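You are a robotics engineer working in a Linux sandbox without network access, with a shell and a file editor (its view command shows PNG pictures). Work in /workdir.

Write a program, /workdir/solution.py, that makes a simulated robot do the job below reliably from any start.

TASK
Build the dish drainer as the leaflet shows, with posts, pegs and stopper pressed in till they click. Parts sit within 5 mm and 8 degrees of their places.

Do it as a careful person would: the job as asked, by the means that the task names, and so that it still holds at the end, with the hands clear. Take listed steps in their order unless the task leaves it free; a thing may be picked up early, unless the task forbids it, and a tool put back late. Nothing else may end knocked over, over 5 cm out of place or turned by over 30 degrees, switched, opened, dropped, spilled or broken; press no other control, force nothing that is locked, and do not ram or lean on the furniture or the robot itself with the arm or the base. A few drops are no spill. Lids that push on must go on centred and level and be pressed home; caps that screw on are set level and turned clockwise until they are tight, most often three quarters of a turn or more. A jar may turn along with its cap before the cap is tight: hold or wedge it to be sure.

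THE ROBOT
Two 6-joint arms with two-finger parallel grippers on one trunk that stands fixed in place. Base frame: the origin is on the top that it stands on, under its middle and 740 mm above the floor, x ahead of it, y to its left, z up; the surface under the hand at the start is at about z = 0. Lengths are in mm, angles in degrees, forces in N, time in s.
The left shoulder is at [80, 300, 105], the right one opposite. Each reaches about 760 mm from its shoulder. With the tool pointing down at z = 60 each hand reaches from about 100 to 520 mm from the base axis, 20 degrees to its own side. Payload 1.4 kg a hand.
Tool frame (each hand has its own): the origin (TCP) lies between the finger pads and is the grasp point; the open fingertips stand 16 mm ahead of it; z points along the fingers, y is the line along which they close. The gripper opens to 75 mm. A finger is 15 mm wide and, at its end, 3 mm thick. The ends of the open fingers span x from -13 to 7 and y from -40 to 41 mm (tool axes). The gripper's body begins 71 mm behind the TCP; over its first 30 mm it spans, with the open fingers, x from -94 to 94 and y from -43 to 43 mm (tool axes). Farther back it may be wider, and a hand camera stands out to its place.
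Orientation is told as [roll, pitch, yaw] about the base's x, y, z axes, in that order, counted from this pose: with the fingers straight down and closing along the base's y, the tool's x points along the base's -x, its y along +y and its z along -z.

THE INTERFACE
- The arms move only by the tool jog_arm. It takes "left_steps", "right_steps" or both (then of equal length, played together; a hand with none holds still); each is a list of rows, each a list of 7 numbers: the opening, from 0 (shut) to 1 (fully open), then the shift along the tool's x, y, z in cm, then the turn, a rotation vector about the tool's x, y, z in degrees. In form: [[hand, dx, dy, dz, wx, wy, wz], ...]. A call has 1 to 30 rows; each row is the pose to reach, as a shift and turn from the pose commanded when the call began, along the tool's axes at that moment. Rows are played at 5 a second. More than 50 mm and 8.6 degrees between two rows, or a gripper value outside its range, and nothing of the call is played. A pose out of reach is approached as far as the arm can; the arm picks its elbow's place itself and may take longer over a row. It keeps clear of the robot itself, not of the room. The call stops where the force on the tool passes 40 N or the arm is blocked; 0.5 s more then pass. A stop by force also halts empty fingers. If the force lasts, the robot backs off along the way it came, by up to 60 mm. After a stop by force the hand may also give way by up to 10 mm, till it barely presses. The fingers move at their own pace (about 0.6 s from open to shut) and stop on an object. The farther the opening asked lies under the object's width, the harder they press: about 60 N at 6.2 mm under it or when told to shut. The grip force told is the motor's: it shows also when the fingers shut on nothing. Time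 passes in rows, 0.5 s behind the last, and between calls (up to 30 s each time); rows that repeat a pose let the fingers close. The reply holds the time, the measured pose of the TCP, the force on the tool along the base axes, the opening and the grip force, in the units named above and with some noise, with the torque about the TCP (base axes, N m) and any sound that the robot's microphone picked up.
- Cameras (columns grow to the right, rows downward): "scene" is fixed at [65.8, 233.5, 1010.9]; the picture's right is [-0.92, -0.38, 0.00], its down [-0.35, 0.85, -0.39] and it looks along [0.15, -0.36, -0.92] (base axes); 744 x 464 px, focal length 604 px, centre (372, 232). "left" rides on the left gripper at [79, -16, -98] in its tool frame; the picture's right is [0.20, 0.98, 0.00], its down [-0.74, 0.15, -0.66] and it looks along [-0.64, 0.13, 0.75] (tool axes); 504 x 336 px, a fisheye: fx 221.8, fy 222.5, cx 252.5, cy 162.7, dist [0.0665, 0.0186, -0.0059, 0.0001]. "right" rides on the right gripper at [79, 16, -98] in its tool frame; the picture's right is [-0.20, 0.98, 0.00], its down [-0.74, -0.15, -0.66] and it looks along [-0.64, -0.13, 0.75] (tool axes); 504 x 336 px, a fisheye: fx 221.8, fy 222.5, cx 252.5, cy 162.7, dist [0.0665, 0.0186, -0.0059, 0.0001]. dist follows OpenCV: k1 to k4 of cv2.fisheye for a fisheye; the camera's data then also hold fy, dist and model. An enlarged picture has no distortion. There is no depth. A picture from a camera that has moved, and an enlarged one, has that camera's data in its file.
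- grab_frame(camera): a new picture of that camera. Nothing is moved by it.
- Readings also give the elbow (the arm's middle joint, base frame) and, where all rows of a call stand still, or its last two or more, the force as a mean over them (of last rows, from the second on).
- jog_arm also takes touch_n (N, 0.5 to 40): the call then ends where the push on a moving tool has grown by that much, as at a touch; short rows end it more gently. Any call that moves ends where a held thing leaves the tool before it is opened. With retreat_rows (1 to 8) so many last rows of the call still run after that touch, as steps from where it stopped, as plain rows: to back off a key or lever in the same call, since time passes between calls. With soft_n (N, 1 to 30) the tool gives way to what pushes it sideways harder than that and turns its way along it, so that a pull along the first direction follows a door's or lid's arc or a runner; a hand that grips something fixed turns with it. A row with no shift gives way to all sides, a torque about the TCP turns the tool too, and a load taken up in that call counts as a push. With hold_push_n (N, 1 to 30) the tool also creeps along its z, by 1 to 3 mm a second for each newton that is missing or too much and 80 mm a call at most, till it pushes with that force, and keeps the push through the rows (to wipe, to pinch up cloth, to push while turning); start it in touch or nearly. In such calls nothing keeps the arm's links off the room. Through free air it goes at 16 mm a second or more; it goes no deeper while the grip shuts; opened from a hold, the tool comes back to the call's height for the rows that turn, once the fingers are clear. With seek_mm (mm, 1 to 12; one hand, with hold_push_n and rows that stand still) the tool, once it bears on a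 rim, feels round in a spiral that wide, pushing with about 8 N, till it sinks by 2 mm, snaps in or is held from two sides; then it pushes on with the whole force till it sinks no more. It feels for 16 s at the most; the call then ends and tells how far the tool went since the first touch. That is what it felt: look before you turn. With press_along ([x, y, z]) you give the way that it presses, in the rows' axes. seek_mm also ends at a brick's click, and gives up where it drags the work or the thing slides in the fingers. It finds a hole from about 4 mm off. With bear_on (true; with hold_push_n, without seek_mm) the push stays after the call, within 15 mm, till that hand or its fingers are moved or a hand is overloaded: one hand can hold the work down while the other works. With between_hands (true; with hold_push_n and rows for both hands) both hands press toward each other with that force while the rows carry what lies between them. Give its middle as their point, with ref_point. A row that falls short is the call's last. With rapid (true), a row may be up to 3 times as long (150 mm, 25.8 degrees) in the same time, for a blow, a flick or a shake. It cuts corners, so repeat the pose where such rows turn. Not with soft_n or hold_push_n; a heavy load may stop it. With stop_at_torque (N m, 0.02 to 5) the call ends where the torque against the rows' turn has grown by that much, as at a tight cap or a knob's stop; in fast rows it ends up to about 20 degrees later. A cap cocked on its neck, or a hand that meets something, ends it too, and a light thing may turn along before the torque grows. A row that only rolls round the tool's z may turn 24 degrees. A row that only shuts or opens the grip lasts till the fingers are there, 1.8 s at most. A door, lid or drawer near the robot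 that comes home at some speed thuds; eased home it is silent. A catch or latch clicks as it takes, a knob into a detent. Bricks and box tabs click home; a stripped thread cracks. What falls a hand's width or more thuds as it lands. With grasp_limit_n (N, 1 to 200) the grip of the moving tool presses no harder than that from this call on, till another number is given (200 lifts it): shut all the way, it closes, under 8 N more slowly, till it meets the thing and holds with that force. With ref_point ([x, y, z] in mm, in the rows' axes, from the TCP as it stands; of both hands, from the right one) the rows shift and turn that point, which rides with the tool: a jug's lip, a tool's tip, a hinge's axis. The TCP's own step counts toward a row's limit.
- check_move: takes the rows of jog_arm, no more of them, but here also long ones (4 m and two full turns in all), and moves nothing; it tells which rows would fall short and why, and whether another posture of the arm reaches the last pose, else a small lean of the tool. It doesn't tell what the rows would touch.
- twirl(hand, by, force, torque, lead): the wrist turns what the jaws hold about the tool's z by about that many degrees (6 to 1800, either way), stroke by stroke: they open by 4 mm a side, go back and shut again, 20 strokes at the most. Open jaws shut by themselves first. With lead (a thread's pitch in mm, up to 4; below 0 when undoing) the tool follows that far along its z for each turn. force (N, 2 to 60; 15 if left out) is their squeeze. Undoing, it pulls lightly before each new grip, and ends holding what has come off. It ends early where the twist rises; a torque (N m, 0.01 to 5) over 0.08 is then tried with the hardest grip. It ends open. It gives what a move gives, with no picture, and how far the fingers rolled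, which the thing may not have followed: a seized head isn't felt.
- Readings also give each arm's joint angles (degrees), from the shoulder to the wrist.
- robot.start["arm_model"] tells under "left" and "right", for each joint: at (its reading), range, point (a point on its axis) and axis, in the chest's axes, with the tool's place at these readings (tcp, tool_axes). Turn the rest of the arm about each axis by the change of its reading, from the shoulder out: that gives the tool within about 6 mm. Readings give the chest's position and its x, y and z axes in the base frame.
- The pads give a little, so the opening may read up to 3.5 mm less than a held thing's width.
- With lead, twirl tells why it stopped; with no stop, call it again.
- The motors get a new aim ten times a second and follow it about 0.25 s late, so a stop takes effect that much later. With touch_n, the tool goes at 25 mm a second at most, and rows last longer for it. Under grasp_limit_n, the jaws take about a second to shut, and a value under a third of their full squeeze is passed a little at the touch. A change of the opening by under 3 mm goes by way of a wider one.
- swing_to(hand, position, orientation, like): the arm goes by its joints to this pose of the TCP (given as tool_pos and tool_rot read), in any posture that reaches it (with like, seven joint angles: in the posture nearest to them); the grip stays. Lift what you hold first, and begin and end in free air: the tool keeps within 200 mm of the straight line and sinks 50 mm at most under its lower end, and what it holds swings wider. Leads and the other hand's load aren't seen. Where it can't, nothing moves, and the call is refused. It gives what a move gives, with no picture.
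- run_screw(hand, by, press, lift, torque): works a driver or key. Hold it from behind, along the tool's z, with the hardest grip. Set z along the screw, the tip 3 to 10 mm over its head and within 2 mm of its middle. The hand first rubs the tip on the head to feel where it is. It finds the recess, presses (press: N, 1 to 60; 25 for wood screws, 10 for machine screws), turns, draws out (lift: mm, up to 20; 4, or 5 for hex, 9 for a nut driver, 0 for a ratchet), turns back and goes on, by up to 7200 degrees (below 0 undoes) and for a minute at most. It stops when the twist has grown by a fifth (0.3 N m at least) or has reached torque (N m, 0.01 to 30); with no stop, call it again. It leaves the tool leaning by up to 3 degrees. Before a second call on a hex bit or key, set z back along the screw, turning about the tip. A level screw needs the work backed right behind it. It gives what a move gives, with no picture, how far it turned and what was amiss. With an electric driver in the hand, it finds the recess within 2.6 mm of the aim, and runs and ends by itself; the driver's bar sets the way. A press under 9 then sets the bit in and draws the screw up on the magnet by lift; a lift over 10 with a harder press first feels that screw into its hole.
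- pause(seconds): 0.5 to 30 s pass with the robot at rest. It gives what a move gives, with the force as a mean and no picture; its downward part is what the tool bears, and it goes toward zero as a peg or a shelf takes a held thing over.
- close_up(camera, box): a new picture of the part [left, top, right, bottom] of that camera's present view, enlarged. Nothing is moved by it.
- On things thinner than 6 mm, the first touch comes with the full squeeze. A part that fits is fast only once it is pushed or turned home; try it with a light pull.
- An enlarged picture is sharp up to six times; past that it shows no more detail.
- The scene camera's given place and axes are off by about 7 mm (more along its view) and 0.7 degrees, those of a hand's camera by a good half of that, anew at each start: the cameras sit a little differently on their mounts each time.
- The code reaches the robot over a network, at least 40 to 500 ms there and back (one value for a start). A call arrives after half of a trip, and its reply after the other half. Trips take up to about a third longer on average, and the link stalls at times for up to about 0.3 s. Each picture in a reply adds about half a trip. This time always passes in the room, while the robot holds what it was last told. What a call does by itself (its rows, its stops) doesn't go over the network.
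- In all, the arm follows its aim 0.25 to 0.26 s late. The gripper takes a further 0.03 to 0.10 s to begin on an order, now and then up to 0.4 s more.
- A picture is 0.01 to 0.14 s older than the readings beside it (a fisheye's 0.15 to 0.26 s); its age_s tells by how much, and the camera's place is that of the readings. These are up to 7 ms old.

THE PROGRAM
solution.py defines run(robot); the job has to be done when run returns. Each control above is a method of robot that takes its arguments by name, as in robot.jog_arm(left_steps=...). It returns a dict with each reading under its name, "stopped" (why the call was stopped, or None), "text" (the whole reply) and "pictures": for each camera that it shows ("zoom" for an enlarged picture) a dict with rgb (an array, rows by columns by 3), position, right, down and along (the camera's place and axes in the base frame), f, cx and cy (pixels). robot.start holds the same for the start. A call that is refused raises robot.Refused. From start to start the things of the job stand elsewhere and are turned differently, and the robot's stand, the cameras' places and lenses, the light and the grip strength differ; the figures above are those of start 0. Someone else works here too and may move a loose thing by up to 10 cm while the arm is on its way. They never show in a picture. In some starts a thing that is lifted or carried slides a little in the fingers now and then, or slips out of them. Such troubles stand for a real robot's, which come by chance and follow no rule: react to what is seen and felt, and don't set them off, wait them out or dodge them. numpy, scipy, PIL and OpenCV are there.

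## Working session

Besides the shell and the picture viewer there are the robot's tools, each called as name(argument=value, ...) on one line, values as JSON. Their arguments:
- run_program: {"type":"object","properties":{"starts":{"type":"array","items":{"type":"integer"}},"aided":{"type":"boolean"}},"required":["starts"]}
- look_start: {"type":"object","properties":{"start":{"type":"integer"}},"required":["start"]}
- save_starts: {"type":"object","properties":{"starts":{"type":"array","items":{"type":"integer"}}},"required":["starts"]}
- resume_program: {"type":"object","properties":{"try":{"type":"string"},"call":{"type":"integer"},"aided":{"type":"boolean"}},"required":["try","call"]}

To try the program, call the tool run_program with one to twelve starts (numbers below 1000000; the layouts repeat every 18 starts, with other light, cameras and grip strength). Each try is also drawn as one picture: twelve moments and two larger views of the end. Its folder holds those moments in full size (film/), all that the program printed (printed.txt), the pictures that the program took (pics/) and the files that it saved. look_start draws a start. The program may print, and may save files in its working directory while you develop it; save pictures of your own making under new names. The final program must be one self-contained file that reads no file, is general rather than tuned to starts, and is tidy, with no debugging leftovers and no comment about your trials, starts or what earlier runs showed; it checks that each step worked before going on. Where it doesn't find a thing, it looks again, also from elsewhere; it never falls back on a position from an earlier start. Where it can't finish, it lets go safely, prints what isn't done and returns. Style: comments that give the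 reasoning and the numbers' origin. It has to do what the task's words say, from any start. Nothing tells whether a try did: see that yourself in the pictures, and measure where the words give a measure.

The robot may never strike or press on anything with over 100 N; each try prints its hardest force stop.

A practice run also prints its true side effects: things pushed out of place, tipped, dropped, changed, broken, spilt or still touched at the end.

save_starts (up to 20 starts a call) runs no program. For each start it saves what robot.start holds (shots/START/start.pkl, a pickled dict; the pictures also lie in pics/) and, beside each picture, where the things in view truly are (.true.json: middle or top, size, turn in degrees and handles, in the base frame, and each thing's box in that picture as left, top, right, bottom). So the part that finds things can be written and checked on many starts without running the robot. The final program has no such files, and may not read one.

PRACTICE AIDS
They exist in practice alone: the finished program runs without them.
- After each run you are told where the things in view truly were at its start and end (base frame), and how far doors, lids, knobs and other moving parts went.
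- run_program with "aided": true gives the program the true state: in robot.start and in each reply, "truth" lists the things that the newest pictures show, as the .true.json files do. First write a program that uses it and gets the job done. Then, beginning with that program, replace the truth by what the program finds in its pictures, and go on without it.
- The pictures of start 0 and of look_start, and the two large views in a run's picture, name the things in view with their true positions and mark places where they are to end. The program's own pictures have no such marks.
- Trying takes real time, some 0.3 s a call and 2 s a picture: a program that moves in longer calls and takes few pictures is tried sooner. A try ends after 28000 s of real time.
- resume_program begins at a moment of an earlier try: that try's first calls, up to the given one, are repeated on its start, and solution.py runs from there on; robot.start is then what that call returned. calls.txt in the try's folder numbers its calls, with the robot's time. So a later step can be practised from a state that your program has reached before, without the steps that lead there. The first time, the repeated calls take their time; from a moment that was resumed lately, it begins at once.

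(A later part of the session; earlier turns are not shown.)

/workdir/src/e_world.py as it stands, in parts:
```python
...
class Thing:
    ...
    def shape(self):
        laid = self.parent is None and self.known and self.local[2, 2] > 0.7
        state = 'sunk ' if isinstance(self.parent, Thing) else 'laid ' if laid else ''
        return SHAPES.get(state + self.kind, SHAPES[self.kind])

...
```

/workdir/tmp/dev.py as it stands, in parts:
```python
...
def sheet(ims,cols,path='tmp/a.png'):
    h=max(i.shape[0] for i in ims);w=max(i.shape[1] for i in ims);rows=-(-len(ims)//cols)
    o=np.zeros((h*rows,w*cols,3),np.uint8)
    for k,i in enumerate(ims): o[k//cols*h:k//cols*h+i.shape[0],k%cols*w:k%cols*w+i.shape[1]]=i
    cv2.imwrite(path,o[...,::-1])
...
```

View /workdir/runs/020_start25/film.png

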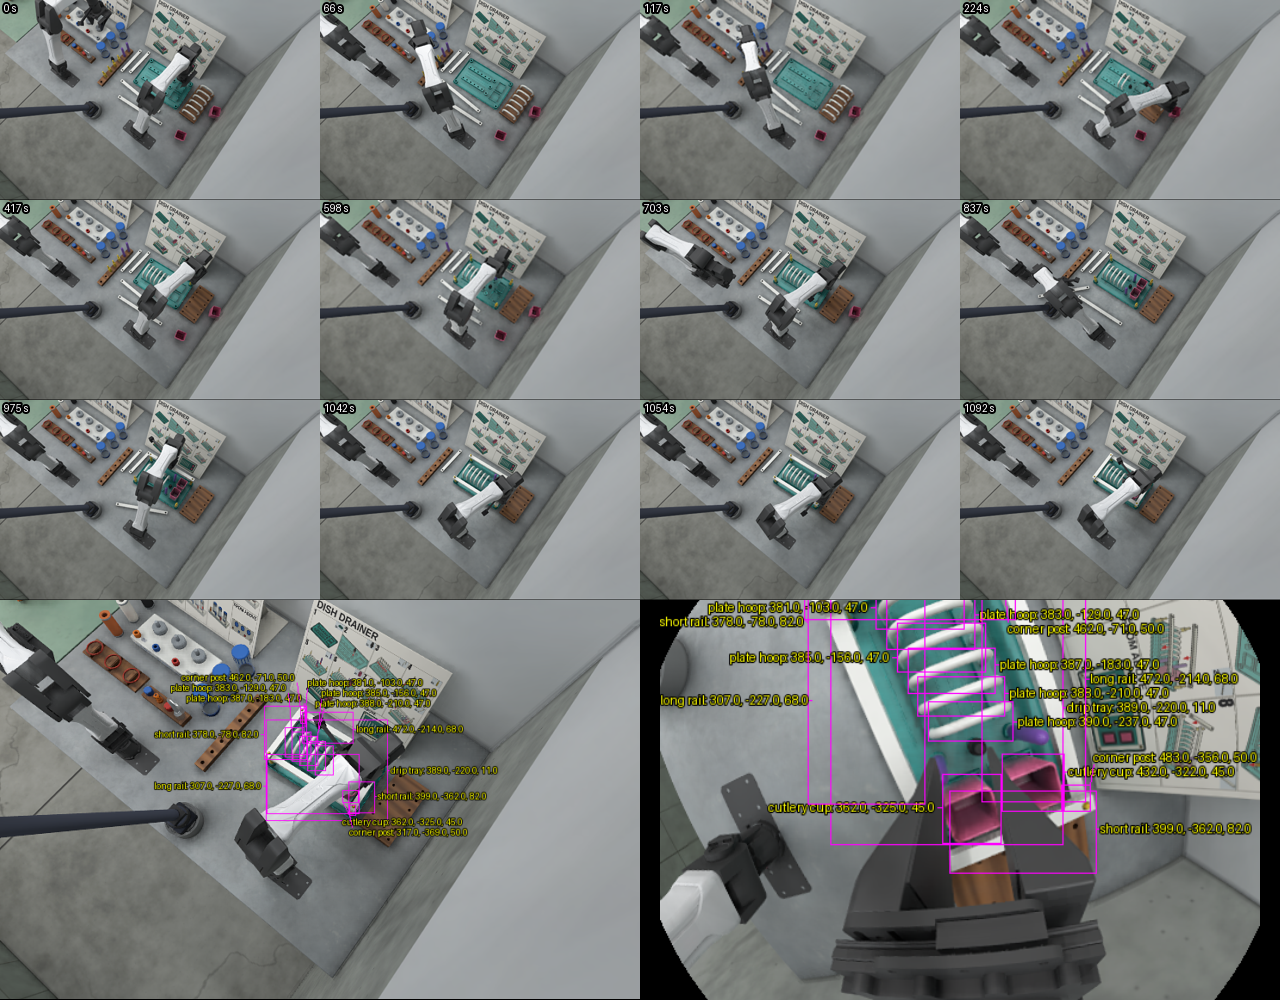

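```bash
cd /workdir; grep -v -e '   lag' -e '  try' -e ' route' -e 'text {' runs/020_start25/log.txt | cut -c1-190 | sed -n 1,150p
```

```text
[0 1]   wall -597.0 0.034 193
[8 21]   wall -600.0 0.033 194
[8 29]  look at [ 157.54 -209.96    6.86] ['long rail']
[10 44]   see left tray 0.61 246 [21.38 25.62 28.12  3.21 -1.86  0.42] [ 377.5  -221.03    0.02] True
[10 44]   see left holder 0.96 69 [-1.4   1.99  2.18  0.07  0.22 -0.08] [281.2   79.15  -0.01] True
[10 44]   see left rack 0.6 57 [-0.39 -0.03  1.3  -0.19  0.28 -0.  ] [ 397.45 -457.29    0.06] True
[10 44]   see left long rail 1.0 80 [ 0.    0.04 -0.21 -0.02  0.02  0.02] [ 229.28 -159.5    -0.02] True
[10 44]   see left cup 0.74 29 [ 0.   -0.01  0.01  0.   -0.   -0.02] [ 183.58 -488.6     0.  ] True
[10 44]   see left stopper 0.0 0 [0. 0. 0. 0. 0. 0.] [306.46 127.25  -0.  ] False
[12 54]   see left holder 0.86 237 [-1.98 -0.62 -3.49  0.26  0.09 -0.17] [283.49  77.49  -0.04] True
[12 54]   see left short rail 0.95 70 [ 0.48 -1.06 -2.   -0.24 -0.26  0.16] [399.5  -22.69  -0.1 ] True
[12 54]   see left short rail 1.0 78 [-0.2   0.19 -0.52  0.04  0.1   0.02] [376.22  26.64  -0.06] True
[12 54]   see left stopper 0.74 14 [ 0.41  0.03  0.06  0.01  0.01 -0.  ] [310.01 124.17   0.  ] True
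[14 61]   see right tray 0.84 412 [-1.78  3.3  -6.35 -0.88 -1.42  1.78] [ 384.82 -220.27   -0.02] True
[14 61]   see right rack 0.85 153 [-0.3  -0.03  0.35 -0.05  0.11 -0.03] [ 405.66 -456.57    0.09] True
[14 61]   see right long rail 1.0 75 [ 0.01 -0.03 -0.07 -0.01  0.01 -0.02] [ 235.97 -160.11    0.  ] True
[14 61]   see right long rail 1.0 99 [ 0.13  0.26  0.23  0.02 -0.   -0.04] [ 167.75 -216.89    0.05] True
[15 65] PLAN stopper right 4.1 [ 0.  0. 41.] [ 0.47  0.   -0.88] [311.85 127.39   0.  ] [ 0. -0.  1.] 
[19 85]   see right stopper 0.0 0 [0. 0. 0. 0. 0. 0.] [311.85 127.39   0.  ] False
[19 86] TROUBLE not where it was: stopper
[19 86] MARK trouble
[35 116]   see scene tray 0.94 400 [ 0.01 -0.06  0.28  0.06  0.01 -0.02] [ 385.1  -220.06   -0.04] True
[35 116]   see scene holder 0.87 176 [ 0.02  0.04 -0.06  0.01 -0.    0.03] [287.57  79.41   0.04] True
[35 116]   see scene rack 0.87 430 [-0.07 -0.01  0.16 -0.04  0.02 -0.01] [ 405.64 -456.54    0.08] True
[35 116]   see scene long rail 1.0 83 [ 0.04 -0.   -0.01 -0.    0.01  0.  ] [ 236.02 -160.09   -0.02] True
[35 117]   see scene long rail 1.0 84 [ 0.19 -0.06  0.01  0.01  0.01 -0.  ] [ 167.66 -216.71    0.06] True
[35 117]   see scene short rail 1.0 53 [-0.07  0.11 -0.01 -0.   -0.   -0.01] [403.52 -18.8   -0.09] True
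[35 117]   see scene short rail 1.0 53 [ 0.03 -0.04 -0.03  0.    0.01 -0.  ] [379.31  30.56  -0.06] True
[35 117]   see scene cup 0.87 45 [-0.06 -0.06  0.06  0.02  0.02 -0.43] [ 416.71 -564.01   -0.  ] True
[35 117]   see scene cup 0.73 38 [ 0.07 -0.05 -0.06  0.01 -0.   -0.26] [ 192.22 -489.4     0.02] True
[35 119]  look at [308.48 119.89  30.67] ['stopper']
[37 128]   see left holder 0.86 250 [-0.71  1.41 -1.12 -0.03  0.24  0.34] [287.11  79.58   0.04] True
[37 128]   see left short rail 1.0 47 [ 0.19 -0.19 -0.57 -0.03 -0.12  0.06] [403.12 -18.42  -0.13] True
[37 128]   see left short rail 1.0 80 [ 0.11 -0.03 -0.16  0.01  0.05 -0.01] [379.13  30.86  -0.08] True
[40 143]   see right stopper 0.89 8 [ 10.99  -3.21 -11.47  -0.56   1.23  -0.71] [307.93 127.63  10.67] False
[40 144] PLAN stopper right 1.2 [ 0.  0. 35.] [ 0.47  0.   -0.88] [307.93 127.63  10.67] [ 0. -0.  1.] 
[43 157]   see right stopper 0.5 21 [19.27 -7.08 -1.15  1.42  1.35 -1.01] [315.51 132.66   0.84] True
[43 157]  pre [  8.48 -19.46  -2.93  -0.83  -1.1    1.46]
[45 162]   see right stopper 0.88 42 [ 1.91  0.85 -1.46 -0.37 -0.5  -0.01] [316.94 132.55  -0.59] True
[45 162]  pre [-0.91  0.18  2.98  0.29  0.54 -0.35]
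[46 165]  at [ 0.16 -0.42  2.    0.08  0.11 -0.19] [-0.6 -0.6  1. ]
[47 166]  shut 14.2 [ 1.04  0.58  1.13 -0.11  0.11 -0.19] [2.3 2.5 6.3]
[48 168]  put cost [0.02]
[51 183]   see right tray 0.8 717 [ 0.09 -2.75 -3.38 -1.06  0.15  0.65] [ 390.82 -213.96   -0.04] True
[51 183]   see right stopper 0.82 28 [ 0.78  0.14 -0.13  0.11  0.53 -0.01] [ 397.79 -264.86   38.8 ] True
[51 183]  tips [[1.8, -0.3, 32.0]] 1.13
[52 187]  aim  [[-0.4, 0.5, 17.0]]
[53 188]   see right tray 0.81 730 [-0.61 -0.22 -0.22 -0.06  0.07  0.15] [ 390.67 -213.74   -0.04] True
[53 188]  tips [[-0.1, 0.0, 16.9]] 1.13
[54 193]  pushed [[-0.7, -0.6, 1.1]] [-4.   0.1 -0.2] True
[54 193]  in [[-0.7, -0.6, 1.1]] [-4.   0.1 -0.2] True
[57 197] MARK done 0 stopper
[58 199] PLAN hoop right 0.4 [ 0.  0. 74.] [ 0.    0.17 -0.98] [ 323.08 -452.9     7.17] [0. 0. 1.] 
[60 205]   see right rack 0.78 603 [-2.5  -0.02  1.4  -0.29  0.28 -0.11] [ 412.95 -450.15    0.25] True
[60 205]   see right hoop 0.8 95 [-0.19 -0.14  0.19 -0.04  0.18 -0.01] [ 322.91 -452.57    7.62] True
[60 205]  pre [ 1.11 -0.51 -2.77  0.07 -0.24 -0.07]
[61 208]  at [ 0.74 -0.89  0.38  0.28  0.06 -0.18] [0.8 0.6 1.2]
[62 210]  shut 9.0 [ 0.86 -0.88  0.39  0.4   0.06 -0.08] [0.7 1.1 2.4]
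[63 212]  put cost [0.]
[66 225]   see right tray 0.91 756 [-1.47  1.62 -0.86  0.08  0.54  0.01] [ 392.27 -212.11   -0.25] True
[66 225]   see right hoop 0.88 74 [ 0.28  0.22 -0.83  0.05 -0.24  0.09] [ 391.41 -231.82   34.45] True
[66 226]  tips [[2.2, -2.8, 27.9], [2.5, -2.8, 27.7]] 0.67
[67 229]  aim  [[-0.7, 1.3, 18.2], [-0.5, 1.3, 18.0]]
[68 230]   see right tray 0.91 773 [-0.97 -0.05 -0.13  0.02  0.16  0.08] [ 391.9  -211.68   -0.25] True
[68 231]  tips [[0.0, 1.2, 18.4], [0.3, 1.2, 18.2]] 0.67
[69 234]  aim  [[-0.0, 0.1, 17.1], [-0.5, 0.1, 17.1]]
[70 235]   see right tray 0.91 780 [ 0.14  0.05 -0.07  0.03  0.06 -0.03] [ 391.79 -211.74   -0.25] True
[70 235]  tips [[-0.1, 0.1, 16.8], [-0.5, 0.1, 16.8]] 0.66
[71 240]  pushed [[0.2, -0.1, 0.1], [-0.2, -0.1, 0.1]] [ 1.6 -0.7  6. ] True
[71 240]  in [[0.2, -0.1, 0.1], [-0.2, -0.1, 0.1]] [ 1.6 -0.7  6. ] True
[75 247]   see right tray 0.9 717 [ 0.19  0.64  0.44  0.14  0.06 -0.07] [ 391.93 -212.     -0.24] True
[75 247]   see right hoop 0.96 99 [ 0.05  0.42  0.13 -0.12 -0.24 -0.2 ] [ 393.99 -228.96    6.76] True
[75 247] MARK done 1 hoop
[76 250] PLAN hoop right 1.8 [ 0.  0. 74.] [ 0.    0.17 -0.98] [ 358.04 -450.63    7.52] [0. 0. 1.] 
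[78 257]   see right rack 0.77 568 [ 0.08 -0.49 -0.12 -0.2   0.13  0.23] [ 412.48 -449.71    0.29] True
[78 257]   see right hoop 0.87 92 [-0.14 -0.18  0.17  0.03  0.15 -0.03] [ 358.44 -451.17    7.66] True
[78 257]  pre [-1.14  1.01  0.59  0.53 -0.14 -0.28]
[79 260]  at [-0.53 -0.5   0.14  0.13 -0.03  0.06] [0.  0.5 1.7]
[80 263]  shut 8.8 [-0.39 -0.18 -0.61 -0.06 -0.13  0.16] [-2.9  2.5  2.6]
[81 265]  put cost [1.2]
[84 278]   see right tray 0.87 693 [-0.13 -0.08 -0.45 -0.07  0.12 -0.03] [ 392.14 -211.91   -0.27] True
[84 279]   see right hoop 0.88 66 [-0.26  1.   -0.84  0.27  0.1   0.2 ] [ 393.69 -201.81   34.32] True
[84 279]  tips [[-0.4, 2.6, 27.8], [0.1, 2.6, 27.3]] 0.76
[85 284]  aim  [[-0.6, -1.3, 17.5], [-0.4, -1.3, 17.8]]
[86 285]   see right tray 0.88 740 [-0.8   0.15  0.02  0.06  0.09  0.07] [ 391.98 -211.65   -0.27] True
[86 286]  tips [[0.1, -1.3, 17.5], [0.3, -1.3, 17.8]] 0.75
[87 290]  aim  [[0.0, 0.0, 17.5], [-0.0, 0.0, 17.8]]
[88 291]   see right tray 0.88 740 [ 0.2   0.25 -0.04  0.04  0.02 -0.07] [ 392.   -211.71   -0.28] True
[88 292]  tips [[-0.2, -0.4, 17.4], [-0.1, -0.4, 17.7]] 0.75
[89 296]  pushed [[-0.3, -0.4, -0.2], [-0.3, -0.4, 0.2]] [1.4 0.4 6.2] True
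[89 296]  in [[-0.3, -0.4, -0.2], [-0.3, -0.4, 0.2]] [1.4 0.4 6.2] True
[93 305]   see right tray 0.85 664 [-0.56  0.25  0.54  0.08  0.08  0.09] [ 391.84 -211.29   -0.24] True
[93 305]   see right hoop 0.94 106 [ 0.28  0.38  0.14 -0.11 -0.19 -0.1 ] [ 391.21 -201.6     6.93] True
[93 305] MARK done 2 hoop
[94 308] PLAN hoop right 2.0 [ 0.  0. 74.] [ 0.    0.17 -0.98] [ 394.38 -450.01    7.4 ] [0. 0. 1.] 
[96 315]   see right rack 0.86 577 [ 0.15  0.53  0.2  -0.16  0.05  0.21] [ 412.6  -449.05    0.33] True
[96 316]   see right hoop 0.9 97 [-0.19 -0.12  0.03  0.03  0.15  0.01] [ 394.5  -449.62    7.45] True
[96 316]  pre [-0.16  2.4  -0.39  0.11 -0.2  -0.65]
[97 319]  at [-0.31 -0.78  1.4   0.09 -0.28  0.18] [-0.8 -0.5  2.2]
[98 320]  shut 8.6 [-0.24 -0.78  1.21  0.09 -0.28  0.18] [0.2 0.6 2.6]
[99 323]  put cost [0.96]
[102 336]   see right tray 0.84 614 [-0.83 -0.23 -0.49 -0.08  0.05  0.13] [ 392.03 -210.73   -0.33] True
[102 336]   see right hoop 0.89 66 [ 0.82  2.6  -0.09  0.65 -0.72  0.03] [ 390.28 -176.52   35.55] True
[102 337]  tips [[2.5, 1.8, 29.2], [2.5, 1.8, 28.0]] 0.78
[103 341]  aim  [[-0.2, -3.6, 17.4], [0.2, -3.6, 18.0]]
[104 343]   see right tray 0.84 636 [-0.82  0.04 -0.16  0.03  0.09  0.05] [ 391.87 -210.34   -0.35] True
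[104 343]  tips [[0.4, -3.9, 17.3], [0.7, -3.9, 17.9]] 0.77
[105 347]  aim  [[-0.4, -0.2, 17.4], [-0.5, -0.2, 17.8]]
[106 349]   see right tray 0.85 636 [ 1.23  0.62 -0.05  0.03 -0.03 -0.18] [ 392.08 -210.67   -0.36] True
[106 349]  tips [[-1.8, -0.7, 17.2], [-1.6, -0.7, 17.7]] 0.77
[107 353]  aim  [[0.4, -1.8, 17.3], [0.7, -1.8, 17.6]]
[108 354]   see right tray 0.85 644 [-0.16 -0.08 -0.17 -0.02  0.08  0.01] [ 392.06 -210.68   -0.36] True
[108 355]  tips [[0.6, -1.9, 17.3], [0.8, -1.9, 17.5]] 0.77
[109 357]  aim  [[-1.3, 1.3, 17.6], [-1.0, 1.3, 17.2]]
[110 359]   see right tray 0.85 636 [ 0.08  0.15 -0.1   0.01  0.    0.01] [ 392.09 -210.7    -0.37] True
[110 359]  tips [[-1.4, 1.4, 17.3], [-1.2, 1.4, 16.8]] 0.77
[111 364]  pushed [[0.1, 1.6, 1.0], [0.1, 1.6, 0.5]] [ 2.9  0.9 11.4] True
[111 364]  in [[0.1, 1.6, 1.0], [0.1, 1.6, 0.5]] [ 2.9  0.9 11.4] True
[115 372]   see right tray 0.83 595 [-0.01  0.14  0.56  0.1   0.05 -0.01] [ 391.81 -210.82   -0.32] True
[115 372]   see right hoop 0.92 103 [-0.1   0.77  0.32 -0.21 -0.42 -0.11] [ 388.81 -173.9     7.22] True
[115 372] MARK done 3 hoop
[116 374] PLAN hoop right 2.8 [ 0.  0. 74.] [ 0.    0.34 -0.94] [ 430.68 -448.39    7.26] [0.01 0.   1.  ] 
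[118 381]   see right rack 0.89 503 [ 0.11 -0.36 -0.09 -0.15  0.03 -0.05] [ 412.78 -448.94    0.35] True
[118 381]   see right hoop 0.83 91 [-0.09 -0.03  0.18 -0.02  0.1  -0.05] [ 430.74 -448.47    7.36] True
[118 382]   review right cup 0.59 39
[118 382]  pre [ 1.51  1.17 -1.02 -0.15 -0.05 -0.2 ]
[119 384]  at [-1.22 -1.04  0.56  0.35 -0.12 -0.04] [-1.   0.8  1.1]
[120 386]  shut 8.5 [-1.07 -0.63  0.08  0.47 -0.12  0.06] [3.1 0.  5.6]
[121 387]  put cost [1.49]
[124 400]   see right tray 0.82 489 [ 0.25 -0.37 -0.28 -0.12 -0.01 -0.09] [ 391.99 -210.84   -0.32] True
[124 400]   see right hoop 0.83 67 [ 0.47  1.71  0.14  0.15 -0.4   0.08] [ 386.57 -149.8    33.41] True
[124 400]  tips [[2.3, 0.6, 26.2], [2.6, 0.6, 26.2]] 0.76
[125 404]  aim  [[-0.1, 0.5, 18.7], [0.0, 0.5, 18.6]]
[126 406]   see right tray 0.8 486 [-0.23 -0.16 -0.24 -0.04 -0.01  0.08] [ 392.   -210.71   -0.34] True
[126 406]  tips [[0.3, 0.6, 18.5], [0.3, 0.6, 18.3]] 0.75
[127 411]  pushed [[0.7, 0.5, 0.6], [0.4, 0.5, 0.3]] [ 0.3  0.3 13.2] True
[127 411]  in [[0.7, 0.5, 0.6], [0.4, 0.5, 0.3]] [ 0.3  0.3 13.2] True
[131 419]   see right tray 0.8 483 [-0.07  0.07  0.16 -0.01  0.   -0.05] [ 391.96 -210.67   -0.32] True
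[131 419]   see right hoop 0.86 102 [ 0.06  0.22  0.15 -0.09 -0.05  0.02] [ 385.91 -147.08    7.35] True
[131 419] MARK done 4 hoop
[132 422] PLAN hoop right 3.5 [ 0.  0. 74.] [-0.25  0.17 -0.95] [ 466.88 -447.53    7.07] [0.01 0.01 1.  ] 
[134 429]   see right rack 0.91 433 [ 0.44 -0.42  0.37 -0.21 -0.13  0.47] [ 412.69 -448.88    0.36] True
[134 429]   see right hoop 0.87 102 [-0.06 -0.2   0.05  0.03  0.12  0.04] [ 466.65 -447.3     7.11] True
[134 429]  pre [-0.27 -0.09 -2.76 -0.37  0.18 -0.66]
[135 432]  at [0.72 0.87 1.88 0.17 0.1  0.16] [-0.4  0.5  0.6]
[136 434]  shut 8.8 [0.8  0.96 1.54 0.09 0.1  0.13] [-3.7  1.9  0.9]
[137 436]  put cost [2.27]
[140 450]   see right tray 0.81 431 [ 0.22  0.54 -0.19  0.05  0.01  0.14] [ 391.81 -210.97   -0.37] True
[140 450]   see right hoop 0.78 68 [-1.17  1.13 -0.5   0.47  0.87  0.24] [ 383.71 -119.28   34.79] True
[140 450]  tips [[-1.3, 0.9, 27.6], [-1.4, 0.9, 27.1]] 1.1
```

```bash
cd /workdir; grep -v -e '   lag' -e '  try' -e ' route' -e 'text {' -e ' pre ' -e 'see .* tray' -e 'see .* holder' -e 'see .* rack' -e ' in \[' -e 'put cost' runs/020_start25/log.txt | cut -c1-170 | awk -F'[][ ]' '$2>163' | sed -n 1,260p
```

```text
[164 539]  aim  [[-0.4, -3.2, 17.7], [-0.3, -3.2, 18.4]]
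[165 541]  tips [[0.5, -2.9, 17.5], [0.3, -2.9, 18.2]] 0.87
[166 545]  aim  [[0.6, 0.6, 18.0], [0.6, 0.6, 18.1]]
[167 547]  tips [[0.6, 0.5, 17.6], [0.6, 0.5, 17.7]] 0.87
[168 553]  pushed [[-0.5, 0.3, 1.6], [-0.8, 0.3, 1.8]] [-2.8 -2.2  5.3] True
[172 562]   see right hoop 0.7 92 [ 0.31  0.35  0.1  -0.09  0.06  0.05] [379.8  -94.05   7.72] True
[172 562] MARK done 6 hoop
[173 565] PLAN post right 0.7 [ 0.  0. 44.] [ 0.34  0.   -0.94] [201.61  82.05   7.04] [-0.  0.  1.] 
[176 577]   see right post 0.8 32 [ 0.15  0.    0.19 -0.01  0.22  0.  ] [202.81  84.19   7.25] True
[177 582]  at [ 1.19 -1.13  0.81  0.15  0.08 -0.28] [-0.7 -0.1  1.6]
[178 584]  shut 14.4 [ 0.95 -1.09  0.21  0.32  0.15 -0.27] [0.2 3.1 4.5]
[182 605]   see right post 0.64 29 [ 0.76 -0.28  1.44 -0.15 -0.23  0.  ] [ 486.01 -345.88   32.6 ] True
[182 606]  tips [[-0.1, -0.1, 28.3]] 0.93
[183 610]  aim  [[1.7, -0.3, 18.6]]
[184 612]  tips [[1.7, 0.3, 18.7]] 0.91
[185 615]  aim  [[0.0, 1.4, 18.4]]
[186 617]  tips [[-0.1, 1.3, 18.3]] 0.9
[187 623]  pushed [[1.3, -0.2, -0.3]] [ 1.  -0.5  9.3] True
[190 628] MARK done 7 post
[191 631] PLAN post right 0.6 [ 0.  0. 44.] [ 0.34  0.   -0.94] [246.44  85.3    7.19] [ 0. -0.  1.] 
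[193 639]   see right post 0.85 35 [0.05 0.04 0.12 0.11 0.18 0.  ] [246.76  85.92   7.35] True
[194 643]  at [ 0.09 -0.77 -0.38 -0.08 -0.03 -0.09] [-0.9 -1.7  0. ]
[195 645]  shut 14.4 [ 0.15 -0.74 -0.59 -0.06  0.03 -0.11] [0.5 1.7 4.7]
[199 664]   see right post 0.8 35 [ 0.5  -0.16  1.01 -0.05 -0.07  0.  ] [ 319.52 -361.42   33.12] True
[199 665]  tips [[0.6, -1.1, 27.8]] 0.92
[200 669]  aim  [[-0.3, 0.1, 16.7]]
[201 671]  tips [[-0.3, 0.3, 16.5]] 0.89
[202 678]  pushed [[-1.0, 0.3, 12.3]] [-2.5 -0.4  6.6] False
[205 685]   see right post 0.7 31 [-0.14 -0.05  0.21 -0.09  0.11 -0.  ] [ 317.   -358.94   38.46] True
[205 686]  tips [[-2.7, 0.4, 33.0]] 0.92
[209 713]   see left post 0.98 57 [-1.22  0.05  1.32  0.06  0.35 -0.01] [ 316.94 -359.54   40.98] True
[209 714]  aside [[-3.9, 0.3, 35.6]] 0.44 True
[210 719]  aim  [[-1.5, 0.0, 17.6]]
[211 721]  tips [[-1.6, 0.2, 17.3]] 0.47
[212 726]  aim  [[-0.2, -0.2, 18.0]]
[213 728]  tips [[-0.2, -0.1, 17.9]] 0.46
[214 735]  pushed [[0.6, -0.8, 0.0]] [ 0.1  0.  11.3] True
[217 740] MARK done 8 post
[218 742] PLAN post right 0.5 [ 0.  0. 44.] [ 0.34  0.   -0.94] [290.5   87.29   7.22] [ 0. -0.  1.] 
[222 762]   see right post 0.85 35 [-0.02  0.15  0.09  0.18  0.18  0.  ] [289.96  87.25   7.28] True
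[223 766]  at [-0.57 -0.8   0.54 -0.26  0.11 -0.06] [-0.7  0.1  1.8]
[224 769]  shut 14.7 [-0.31 -0.54  0.19 -0.13  0.06 -0.05] [0.5 2.2 4.4]
[228 787]   see right post 0.63 27 [ 0.44  0.1   0.67  0.26 -0.12  0.  ] [456.58 -59.29  33.96] True
[228 787]  tips [[-1.6, 2.0, 28.1]] 0.94
[229 792]  aim  [[0.6, 1.0, 17.7]]
[230 794]  tips [[0.5, 1.2, 17.4]] 0.92
[231 801]  pushed [[0.9, -0.2, -0.4]] [-1.1 -1.   8. ] True
[234 808] MARK done 9 post
[235 810] PLAN post left 0.5 [ 0.  0. 44.] [ 0.34  0.   -0.94] [334.12  88.54   7.27] [ 0. -0.  1.] 
[239 826]   see left post 0.91 48 [ 0.05 -0.08 -0.08 -0.03 -0.13 -0.  ] [333.13  85.54   7.24] True
[240 830]  at [ 0.23 -0.4   0.53 -0.02 -0.1  -0.28] [ 0.  -0.2  1.6]
[241 831]  shut 14.5 [-0.02 -0.31 -0.06  0.04 -0.19 -0.36] [-0.3  0.1  2.8]
[246 852]   see left post 0.93 38 [-0.11  0.07  0.51  0.06  0.03 -0.  ] [293.3  -74.55  35.99] True
[246 852]  tips [[-7.8, 3.1, 28.0]] 0.68
[247 857]  aim  [[-1.8, 0.2, 18.6]]
[248 859]  tips [[-3.0, 0.2, 18.6]] 0.63
[249 863]  aim  [[-0.6, -0.4, 17.4]]
[250 865]  tips [[-1.7, -0.5, 17.3]] 0.61
[251 869]  aim  [[0.6, -0.1, 18.2]]
[252 871]  tips [[0.1, -0.0, 18.3]] 0.6
[253 879]  pushed [[-1.5, 0.6, -0.2]] [-2.7  5.3  4.7] True
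[256 884] MARK done 10 post
[257 886] PLAN peg right 0.8 [ 0.  0. 86.] [ 0.47  0.   -0.88] [376.65  87.69   7.13] [ 0. -0.  1.] 
[261 907]   see right peg 0.95 60 [-0.17  0.03 -0.17  0.18  0.23 -0.  ] [377.88  89.09   6.81] True
[262 911]  at [-1.75 -0.74 -0.77  0.08 -0.39  0.14] [-3.1 -5.  -1. ]
[263 913]  shut 13.5 [-1.   -0.81 -0.97  0.09 -0.31  0.16] [-1.8 -0.6  0.2]
[266 929]   see right peg 0.48 27 [ 0.66 -0.38 -0.23 -0.4  -0.09 -0.  ] [ 445.11 -264.96   32.44] True
[266 929]  tips [[2.5, -6.5, 27.9]] 1.4
[270 954]   see left peg 0.95 73 [ 0.23 -0.11  0.56 -0.05  0.06 -0.  ] [ 445.48 -264.97   32.93] True
[270 954]  aside [[2.6, -6.5, 28.4]] 0.65 True
[271 959]  aim  [[-0.5, 0.8, 16.2]]
[272 961]  tips [[-0.9, 1.2, 15.7]] 0.68
[273 966]  aim  [[-0.2, 0.0, 17.6]]
[274 968]  tips [[-0.4, 0.1, 17.2]] 0.69
[275 975]  pushed [[-0.3, -0.0, 3.6]] [-0.2 -0.2  8.7] False
[279 983] MARK done 11 peg
[280 985] PLAN peg right 0.8 [ 0.  0. 68.] [ 0.47  0.   -0.88] [422.59  89.47   6.63] [ 0. -0.  1.] 
[283 998]   see right peg 0.98 63 [-0.11  0.23 -0.24  0.12  0.33  0.03] [423.83  90.72   6.42] True
[284 1002]  at [ 2.92 -0.52  3.38  0.07  0.47 -0.14] [-3.7 -3.4 -0.3]
[285 1007]  at [ 3.44 -0.38  3.69  0.05  0.58 -0.23] [0.5 0.2 1.5]
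[286 1010]  at [ 0.37 -0.88  1.3  -0.09 -0.06  0.02] [-4.6 -5.3 -0.9]
[287 1012]  shut 14.0 [ 0.38 -0.95  1.23 -0.09 -0.01  0.02] [-3.6 -3.5  0.2]
[291 1032]   see right peg 0.51 25 [ 1.65 -0.09  0.79 -0.22 -0.38 -0.  ] [ 347.99 -267.47   34.76] True
[291 1032]  tips [[0.9, -0.7, 29.0]] 1.06
[292 1040]  aim  [[-0.9, 0.3, 18.4]]
[293 1043]  tips [[-0.7, 0.7, 17.9]] 1.05
[294 1051]  pushed [[0.6, -0.1, 4.8]] [-1.1 -0.8  7.1] False
[298 1060] MARK done 12 peg
[299 1062] PLAN cup right 2.0 [21.5 -0.  79. ] [ 0.    0.41 -0.91] [ 201.17 -483.73    0.01] [-0. -0.  1.] 
[301 1070]   see right cup 0.83 123 [-2.73  3.6   1.12  0.19  0.24 -1.6 ] [ 198.13 -481.24    0.17] True
[302 1073]  at [-0.05  0.43  0.3  -0.1   0.04 -0.04] [-0.3  0.4  1.9]
[303 1075]  shut 2.0 [ 0.19  0.38 -0.41  0.15 -0.13 -0.22] [-0.4  2.5  1.6]
[306 1088]   see right cup 0.71 96 [ 2.6   0.24  1.02 -0.51 -1.81  0.07] [ 433.24 -316.05   27.82] True
[306 1089]  tips [[3.8, -0.3, 25.9], [3.8, -0.3, 25.4]] 0.65
[307 1094]  aim  [[0.2, -0.2, 14.4], [0.2, -0.2, 14.3]]
[308 1096]  tips [[1.2, -0.4, 13.9], [1.0, -0.3, 13.9]] 0.63
[309 1103]  pushed [[1.5, 0.6, 1.2], [1.2, 0.9, 1.1]] [-3.5  0.3  2.4] True
[313 1112]   see right cup 0.64 89 [ 0.26  1.35  0.23 -0.48  0.1   0.19] [ 434.33 -312.36    2.48] True
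[313 1113] MARK done 13 cup
[314 1116] PLAN cup right 13.3 [ 0.  25.5 79. ] [ 0.57  0.   -0.82] [ 425.16 -555.48   -0.  ] [0. 0. 1.] 
[316 1124]   see right cup 0.77 114 [ 1.52  4.87 -1.44  0.37 -0.43  0.92] [ 422.51 -555.79   -0.05] True
[317 1127]  at [-5.65  1.92  6.25 -0.32 -1.25  0.58] [-2.8 14.8 10.1]
[318 1130]  at [-4.84  2.18  6.36 -0.53 -0.97  0.44] [-5.7 16.5  8.4]
[319 1133]  at [-5.41  1.72  6.01 -0.32 -0.97  0.57] [-2.  14.5  9.6]
[320 1135]  shut 2.2 [-5.61  1.1   4.83 -0.33 -1.04  0.54] [-6.6 11.9  5.2]
[324 1156]   see right cup 0.55 74 [ 1.15  2.46 -1.58  1.69  1.18  1.02] [ 367.17 -317.92   27.45] True
[324 1156]  tips [[1.1, 1.0, 24.5], [1.9, 0.3, 24.2]] 0.9
[325 1161]  aim  [[-0.4, 2.8, 14.6], [-0.4, 2.8, 14.4]]
[326 1163]  tips [[-1.2, 3.1, 14.4], [-1.2, 3.0, 14.2]] 0.92
[327 1167]  aim  [[-1.3, 0.7, 17.0], [-1.4, 0.8, 17.1]]
[328 1170]  tips [[-2.2, 1.2, 16.5], [-2.2, 1.3, 16.5]] 0.91
[329 1174]  aim  [[-0.5, 0.5, 16.6], [-0.5, 0.5, 16.6]]
[330 1176]  tips [[-1.1, 0.7, 16.2], [-1.1, 0.7, 16.2]] 0.9
[331 1184]  pushed [[1.6, 0.3, 0.8], [1.7, 0.2, 0.3]] [-0.2  1.3  8.5] True
[335 1194]   see right cup 0.48 58 [ 1.73  0.09 -0.25 -0.14  0.54 -0.37] [ 365.31 -317.62    3.01] True
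[335 1194] MARK done 14 cup
[336 1198] PLAN long rail right 4.8 [-69.5    0.    20.01] [-0.26  0.   -0.97] [ 240.01 -153.84   -0.04] [0. 0. 1.] 
[339 1212]   see right long rail 1.0 134 [ 1.14  0.7  -0.08  0.   -0.12 -0.03] [ 239.37 -153.15   -0.05] True
[340 1216]  at [ 0.35  0.23 -0.79 -0.23  0.18 -0.23] [-1.   0.5  1.7]
[341 1218]  shut 17.0 [ 0.07  0.55 -0.86 -0.23  0.18 -0.23] [2.2 3.1 3.6]
[345 1242]   see right long rail 0.91 102 [-0.09 -0.1  -0.58 -2.32 -0.28  0.28] [ 469.99 -202.52  101.32] True
[345 1242]  tips [[-1.0, -5.1, 43.6], [-1.0, -3.3, 41.6]] 0.97
[347 1247]   WIDER long rail 0.9 381
[347 1247]   see scene long rail 0.98 405 [ -2.04  17.42 -18.4   23.79  15.99   3.71] [ 483.59 -200.52   85.36] True
[348 1251]   see scene long rail 0.99 148 [ 0.01 -0.58 -1.53  1.22 -0.86  0.45] [ 483.76 -199.99   83.5 ] True
[348 1251]  above [[-8.0, 25.2, -8.7], [1.8, -4.9, 58.9]] 0.7
[348 1251] TROUBLE no room to set in the long rail
[348 1251] MARK trouble
[356 1270]   WIDER long rail 0.06 9
[356 1270]   see right long rail 0.64 71 [ -2.02   1.68  25.92  -4.74 -12.56  -2.7 ] [ 463.52 -207.85  199.58] True
[356 1271] SET DOWN True [  48.9  -493.44   20.57] [-0.23 -0.27 -0.93]
[360 1295] TROUBLE something holds the right arm back
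[360 1295] MARK trouble
[368 1313]   WIDER long rail 0.72 93
[368 1313]   see right long rail 0.92 126 [ -1.88  -6.87  -2.76 -21.16  -4.18   1.23] [  94.07 -496.8   213.48] True
[368 1314] SET DOWN True [173.06 -15.19  23.98] [ 0.14 -0.18 -0.97]
[373 1348]   see right long rail 1.0 54 [-0.18 -0.12  0.23  0.01  0.02 -0.03] [ 172.28 -211.1     0.06] True
[373 1348]   see right short rail 1.0 54 [ 0.94 -0.98  0.03  0.01  0.08 -0.26] [381.69  38.36  -0.09] True
[377 1359] PLAN long rail right 5.0 [-97.3    0.    19.86] [-0.5   0.   -0.87] [ 172.31 -210.91    0.07] [0. 0. 1.] 
[379 1368]   see right long rail 0.76 62 [ 0.99  2.07 -0.43  0.03 -0.1  -0.03] [ 170.55 -210.03    0.03] True
[380 1372]  at [-0.17  0.04 -0.22  0.08 -0.17  0.02] [-0.8  1.1  1.4]
[381 1374]  shut 17.1 [-0.41 -0.07 -0.38  0.17 -0.27  0.01] [-0.8  1.3  3.5]
[385 1398]   see right long rail 0.83 58 [-0.42  0.44 -0.91 -1.69 -0.12  0.36] [ 474.23 -201.3   103.47] True
[385 1398]  tips [[-2.6, 1.8, 46.6], [-2.6, -1.6, 43.6]] 1.68
[387 1403]   WIDER long rail 0.9 384
[387 1403]   see scene long rail 1.0 433 [ -2.31  19.76 -26.81  21.3   15.51   3.37] [ 489.34 -198.08   81.75] True
[388 1406]   WIDER long rail 0.82 99
[388 1406]   see scene long rail 0.96 129 [-1.87 -0.01  1.58  4.83 -3.84  0.02] [ 488.44 -196.88   83.42] True
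[388 1407]  above [[-9.4, 29.7, -3.9], [-1.8, 0.1, 54.3]] 5.49
[388 1407]  aside [[-9.4, 29.7, -3.9], [-1.8, 0.1, 54.3]] 5.49 False
[388 1407] TROUBLE no room to set in the long rail
[388 1407] MARK trouble
[396 1424]   WIDER long rail 0.4 32
[396 1424]   see right long rail 0.52 50 [ -3.36 -14.21   3.87 -11.77 -10.8   -1.74] [ 467.09 -194.85  177.92] True
[396 1425] SET DOWN True [ 146.84 -121.25   39.85] [-0.41  0.3  -0.86]
[398 1436]   see right long rail 1.0 66 [ 0.95 -0.05 -0.6   0.13 -0.03  0.21] [120.44  30.84  -0.03] True
[402 1447] PLAN long rail right 5.2 [-55.6    0.    20.01] [-0.26  0.   -0.97] [120.44  30.84  -0.03] [ 0. -0.  1.] 
[405 1460]   see right long rail 1.0 126 [ 0.39 -0.64  0.74 -0.1  -0.08  0.32] [120.53  31.18   0.01] True
[406 1464]  at [-0.11 -1.75 -0.05 -0.03  0.01  0.1 ] [-0.1  0.   1.3]
[407 1467]  at [ 0.75  1.17 -0.14  0.2   0.1   0.01] [-0.2 -1.9  1.3]
[408 1469]  shut 17.1 [ 0.71  1.35 -0.1   0.12  0.1  -0.03] [-0.1  0.8  2.4]
[412 1493]   see right long rail 0.91 106 [ 0.05 -0.47  0.47 -2.41 -0.04  0.17] [ 475.28 -204.17  104.74] True
[412 1493]  tips [[0.6, 0.8, 46.8], [0.6, 1.2, 46.2]] 1.39
[414 1497]   WIDER long rail 0.65 239
[414 1497]   see scene long rail 0.83 307 [-2.49  6.56  7.87 20.05  1.18 -0.29] [ 481.48 -202.13  114.89] True
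[415 1502]   see scene long rail 0.99 234 [-0.41 -1.04 -9.76  3.65 -1.26  1.62] [ 483.31 -201.06  103.87] True
[415 1502]  above [[-2.0, 9.3, 48.8], [-2.0, 9.0, 42.6]] 0.9
[415 1502] TROUBLE no room to set in the long rail
[415 1502] MARK trouble
[422 1519]   WIDER long rail 0.45 50
[422 1519]   see right long rail 0.87 97 [ -0.33  -7.3    3.22 -21.43   1.38  -0.43] [ 463.54 -203.39  199.33] True
[422 1520] SET DOWN True [184.79 -69.    20.83] [ 0.15 -0.21 -0.97]
[425 1541]   see right long rail 1.0 89 [ 4.96  5.12  0.11 -0.04  0.    2.27] [ 186.38 -212.52    0.  ] True
[425 1541]   see right short rail 1.0 57 [-0.31  0.63 -0.14 -0.02 -0.07 -0.18] [406.48 -10.5   -0.17] True
[425 1541]   see right short rail 1.0 73 [ 0.17 -0.15 -0.39 -0.    0.17 -0.2 ] [381.8   38.61  -0.1 ] True
[429 1555] PLAN long rail right 5.3 [-83.4    0.    20.01] [-0.26  0.   -0.97] [149.49 -29.27   0.  ] [0. 0. 1.] 
[431 1562]   see right long rail 1.0 130 [ 0.72 -1.4  -0.02 -0.01 -0.07 -0.03] [150.08 -27.93  -0.01] True
[432 1565]  at [-0.53 -0.76 -0.07  0.02  0.07 -0.13] [-0.6 -1.3  0.2]
[433 1567]  shut 16.7 [-0.73 -0.46 -0.04 -0.06 -0.03 -0.2 ] [0.4 2.  2.2]
[437 1591]   see right long rail 0.95 107 [ 1.17  0.06  0.13 -2.32 -0.37  0.37] [ 474.18 -203.84  105.25] True
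[437 1592]  tips [[0.9, -0.7, 48.3], [1.0, -1.0, 45.8]] 0.9
[439 1597]   see scene long rail 0.89 421 [-0.09  0.36  0.3   0.4   0.07 -0.1 ] [ 474.07 -204.37  105.25] True
[440 1601]   see scene long rail 0.99 141 [ 0.02  0.25  0.3   0.01  0.16 -0.14] [ 474.25 -204.42  105.47] True
[440 1601]  above [[0.8, -0.3, 48.1], [0.8, -0.6, 46.6]] 0.62
[441 1606]  aim  [[1.4, -0.5, 35.7], [1.4, -0.8, 34.2]]
[442 1607]  tips [[0.2, -0.4, 35.8], [0.2, -0.9, 34.3]] 0.61
[444 1614]   see right long rail 1.0 116 [ 0.09 -0.23  0.19 -0.2  -0.15 -0.09] [ 474.09 -202.9    78.78] True
[446 1620]   see scene long rail 0.95 417 [-0.4   0.03 -0.03  0.26 -0.07  0.02] [ 474.02 -202.65   78.78] True
[447 1623]   see scene long rail 0.97 114 [ 0.02  0.07  0.08  0.06  0.03 -0.04] [ 474.07 -202.68   78.85] True
[447 1623]  above [[-0.9, -0.0, 22.1], [-0.9, -0.3, 19.4]] 0.46
[447 1623]  half [[-0.9, -0.0, 22.1], [-0.9, -0.3, 19.4]] [3.1 0.5 0. ]
[451 1636]   see right long rail 1.0 240 [-0.72 -0.17 -1.35  0.35 -0.39  0.  ] [ 474.37 -203.65   57.42] True
[451 1636] MARK done 15 long rail
[452 1639] PLAN long rail right 2.4 [13.9  0.  19. ] [ 0.  0. -1.] [ 186.63 -212.63    0.  ] [ 0. -0.  1.] 
[455 1652]   see right long rail 1.0 147 [-1.26  1.2  -0.32  0.03  0.14 -0.39] [ 187.16 -211.15   -0.05] True
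[456 1656]  at [-0.05 -0.36  0.51  0.05 -0.14 -0.04] [ 0.3 -0.3  1.5]
[457 1658]  shut 16.9 [-0.05 -0.15  0.31 -0.05 -0.23 -0.04] [2.2 0.8 6. ]
[460 1670]   see right long rail 0.99 141 [ 0.23 -0.59 -1.32 -2.83 -0.64  0.06] [ 312.73 -218.5   105.69] True
[460 1670]  tips [[1.4, -3.1, 48.6], [1.4, -3.3, 43.1]] 1.24
[462 1675]   see scene long rail 0.98 324 [ 0.31  0.46 -0.3   0.38 -0.2  -0.01] [ 312.29 -217.84  105.47] True
[462 1675]  above [[1.3, -2.7, 49.0], [1.4, -3.3, 42.1]] 0.6
[463 1680]  aim  [[-0.1, 1.1, 34.9], [-0.1, 0.8, 34.8]]
[464 1683]  tips [[0.0, 0.0, 35.1], [0.0, -0.3, 34.8]] 0.6
[466 1691]   see right long rail 0.97 148 [ 0.01  0.09  0.58 -0.09 -0.12  0.06] [ 309.65 -219.14   78.51] True
[468 1698]   see scene long rail 1.0 348 [-0.24  0.    0.04  0.2  -0.09  0.07] [ 309.67 -219.37   78.53] True
[468 1698]  above [[0.0, -0.4, 19.4], [0.0, -0.9, 17.8]] 0.53
[468 1698]  half [[0.0, -0.4, 19.4], [0.0, -0.9, 17.8]] [0.5 1.1 0.9]
[472 1714]   see right long rail 0.98 234 [-0.13 -0.44 -1.02  0.66 -0.03  0.01] [ 308.49 -219.64   59.21] True
[472 1714] MARK done 16 long rail
[473 1718] PLAN short rail right 1.9 [-79.    0.   19.9] [ 0.21  0.   -0.98] [406.6  -10.27  -0.12] [ 0. -0.  1.] 
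[475 1727]   see right short rail 0.97 83 [-0.88 -0.08 -0.96  0.09 -0.27  0.02] [407.82  -9.83  -0.18] True
[476 1731]  at [-0.71 -0.25  0.37  0.    0.01 -0.09] [-0.1 -0.6  1.3]
[477 1733]  shut 17.2 [-0.56 -0.45  0.14  0.1   0.   -0.09] [-2.6 -0.7  2.7]
[480 1749]   see right short rail 0.87 108 [ 0.55  0.18 -0.88  0.06  0.45  0.12] [ 404.4  -354.76  102.3 ] True
[480 1749]  tips [[-0.4, -1.7, 28.8], [-0.4, -1.7, 30.4]] 0.89
[481 1753]  above [[-0.4, -1.7, 28.8], [-0.4, -1.7, 30.4]] 0.89
[482 1757]  aim  [[-0.6, -0.2, 20.3], [-0.6, -0.4, 20.5]]
[483 1759]  tips [[-0.6, 1.1, 20.4], [-0.6, 0.3, 20.4]] 0.84
[485 1767]   see right short rail 0.93 100 [ 0.06 -0.06 -0.1  -0.01 -0.01 -0.05] [ 403.44 -352.51   80.08] True
[486 1770]  above [[-1.1, 1.4, 7.4], [-1.1, 0.2, 7.4]] 0.86
[486 1770]  half [[-1.1, 1.4, 7.4], [-1.1, 0.2, 7.4]] [-0.5 -1.   1.8]
[490 1779]   see right short rail 0.97 129 [ 0.04  0.62 -0.13 -0.79  0.06  0.14] [ 404.56 -353.29   72.57] True
[490 1779] MARK done 17 short rail
[491 1782] PLAN short rail right 1.1 [-50.27   0.    19.9 ] [ 0.21  0.   -0.98] [381.91  38.76  -0.1 ] [0. 0. 1.] 
[493 1791]   see right short rail 1.0 107 [ 1.6   0.68 -0.    0.01  0.1  -0.08] [383.31  39.6   -0.1 ] True
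[494 1795]  at [-0.51 -0.17  0.77  0.26  0.    0.12] [ 0.5 -0.6  1.3]
[495 1797]  shut 16.9 [-0.44 -0.17  0.65  0.26  0.    0.12] [-2.6 -2.2  1.3]
[498 1809]   WIDER short rail 0.92 114
[498 1809]   see right short rail 0.98 123 [-1.84 -0.09  1.87 -2.65  0.67 -0.05] [376.17 -70.23 104.74] True
[498 1810]  tips [[-1.0, -0.6, 30.2], [-1.0, -1.0, 32.4]] 0.76
[499 1812]  above [[-1.0, -0.6, 30.2], [-1.0, -1.0, 32.4]] 0.76
[500 1817]  aim  [[1.1, 1.4, 20.6], [1.1, 0.9, 20.4]]
[501 1819]  tips [[0.7, 1.4, 19.1], [0.7, 0.8, 19.4]] 0.72
[502 1823]  aim  [[-1.0, 0.5, 18.7], [-0.9, -0.1, 19.7]]
[503 1825]  tips [[-0.7, 0.2, 18.0], [-0.7, -0.2, 19.1]] 0.71
[505 1836]   see right short rail 0.78 76 [-0.08  0.04  0.06 -0.14 -0.01  0.  ] [375.53 -69.78  78.08] True
[507 1844]   see scene short rail 0.91 97 [ 1.24  0.14  0.22  0.19 -0.21 -0.03] [376.68 -69.58  78.19] True
[507 1845]  above [[-0.6, 0.0, 4.1], [-0.6, -0.5, 4.4]] 0.58
[507 1845]  half [[-0.6, 0.0, 4.1], [-0.6, -0.5, 4.4]] [1.7 0.6 1.5]
[510 1853]   see right short rail 0.98 146 [ 0.27 -0.41 -0.79  0.39  0.01  0.11] [377.2  -69.71  73.58] True
[510 1854] MARK done 18 short rail
```

```bash
cd /workdir; python3 - <<'E'
exec(open('/workdir/tmp/pre.py').read())
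d='runs/020_start25/st/'
print(sorted(os.listdir(d))[:5])
ims=[cv2.imread(d+'fit%04d.jpg'%n)[...,::-1] for n in (19,347,348,414,439,345)]
print([i.shape for i in ims])
sheet([cv2.resize(i,(int(i.shape[1]*520/i.shape[0]),520),interpolation=cv2.INTER_AREA) for i in ims],3)
E
```

```text
['fit0008.jpg', 'fit0010.jpg', 'fit0012.jpg', 'fit0014.jpg', 'fit0015.jpg']
[(672, 1008, 3), (928, 1488, 3), (928, 1488, 3), (928, 1488, 3), (928, 1488, 3), (672, 1008, 3)]
```

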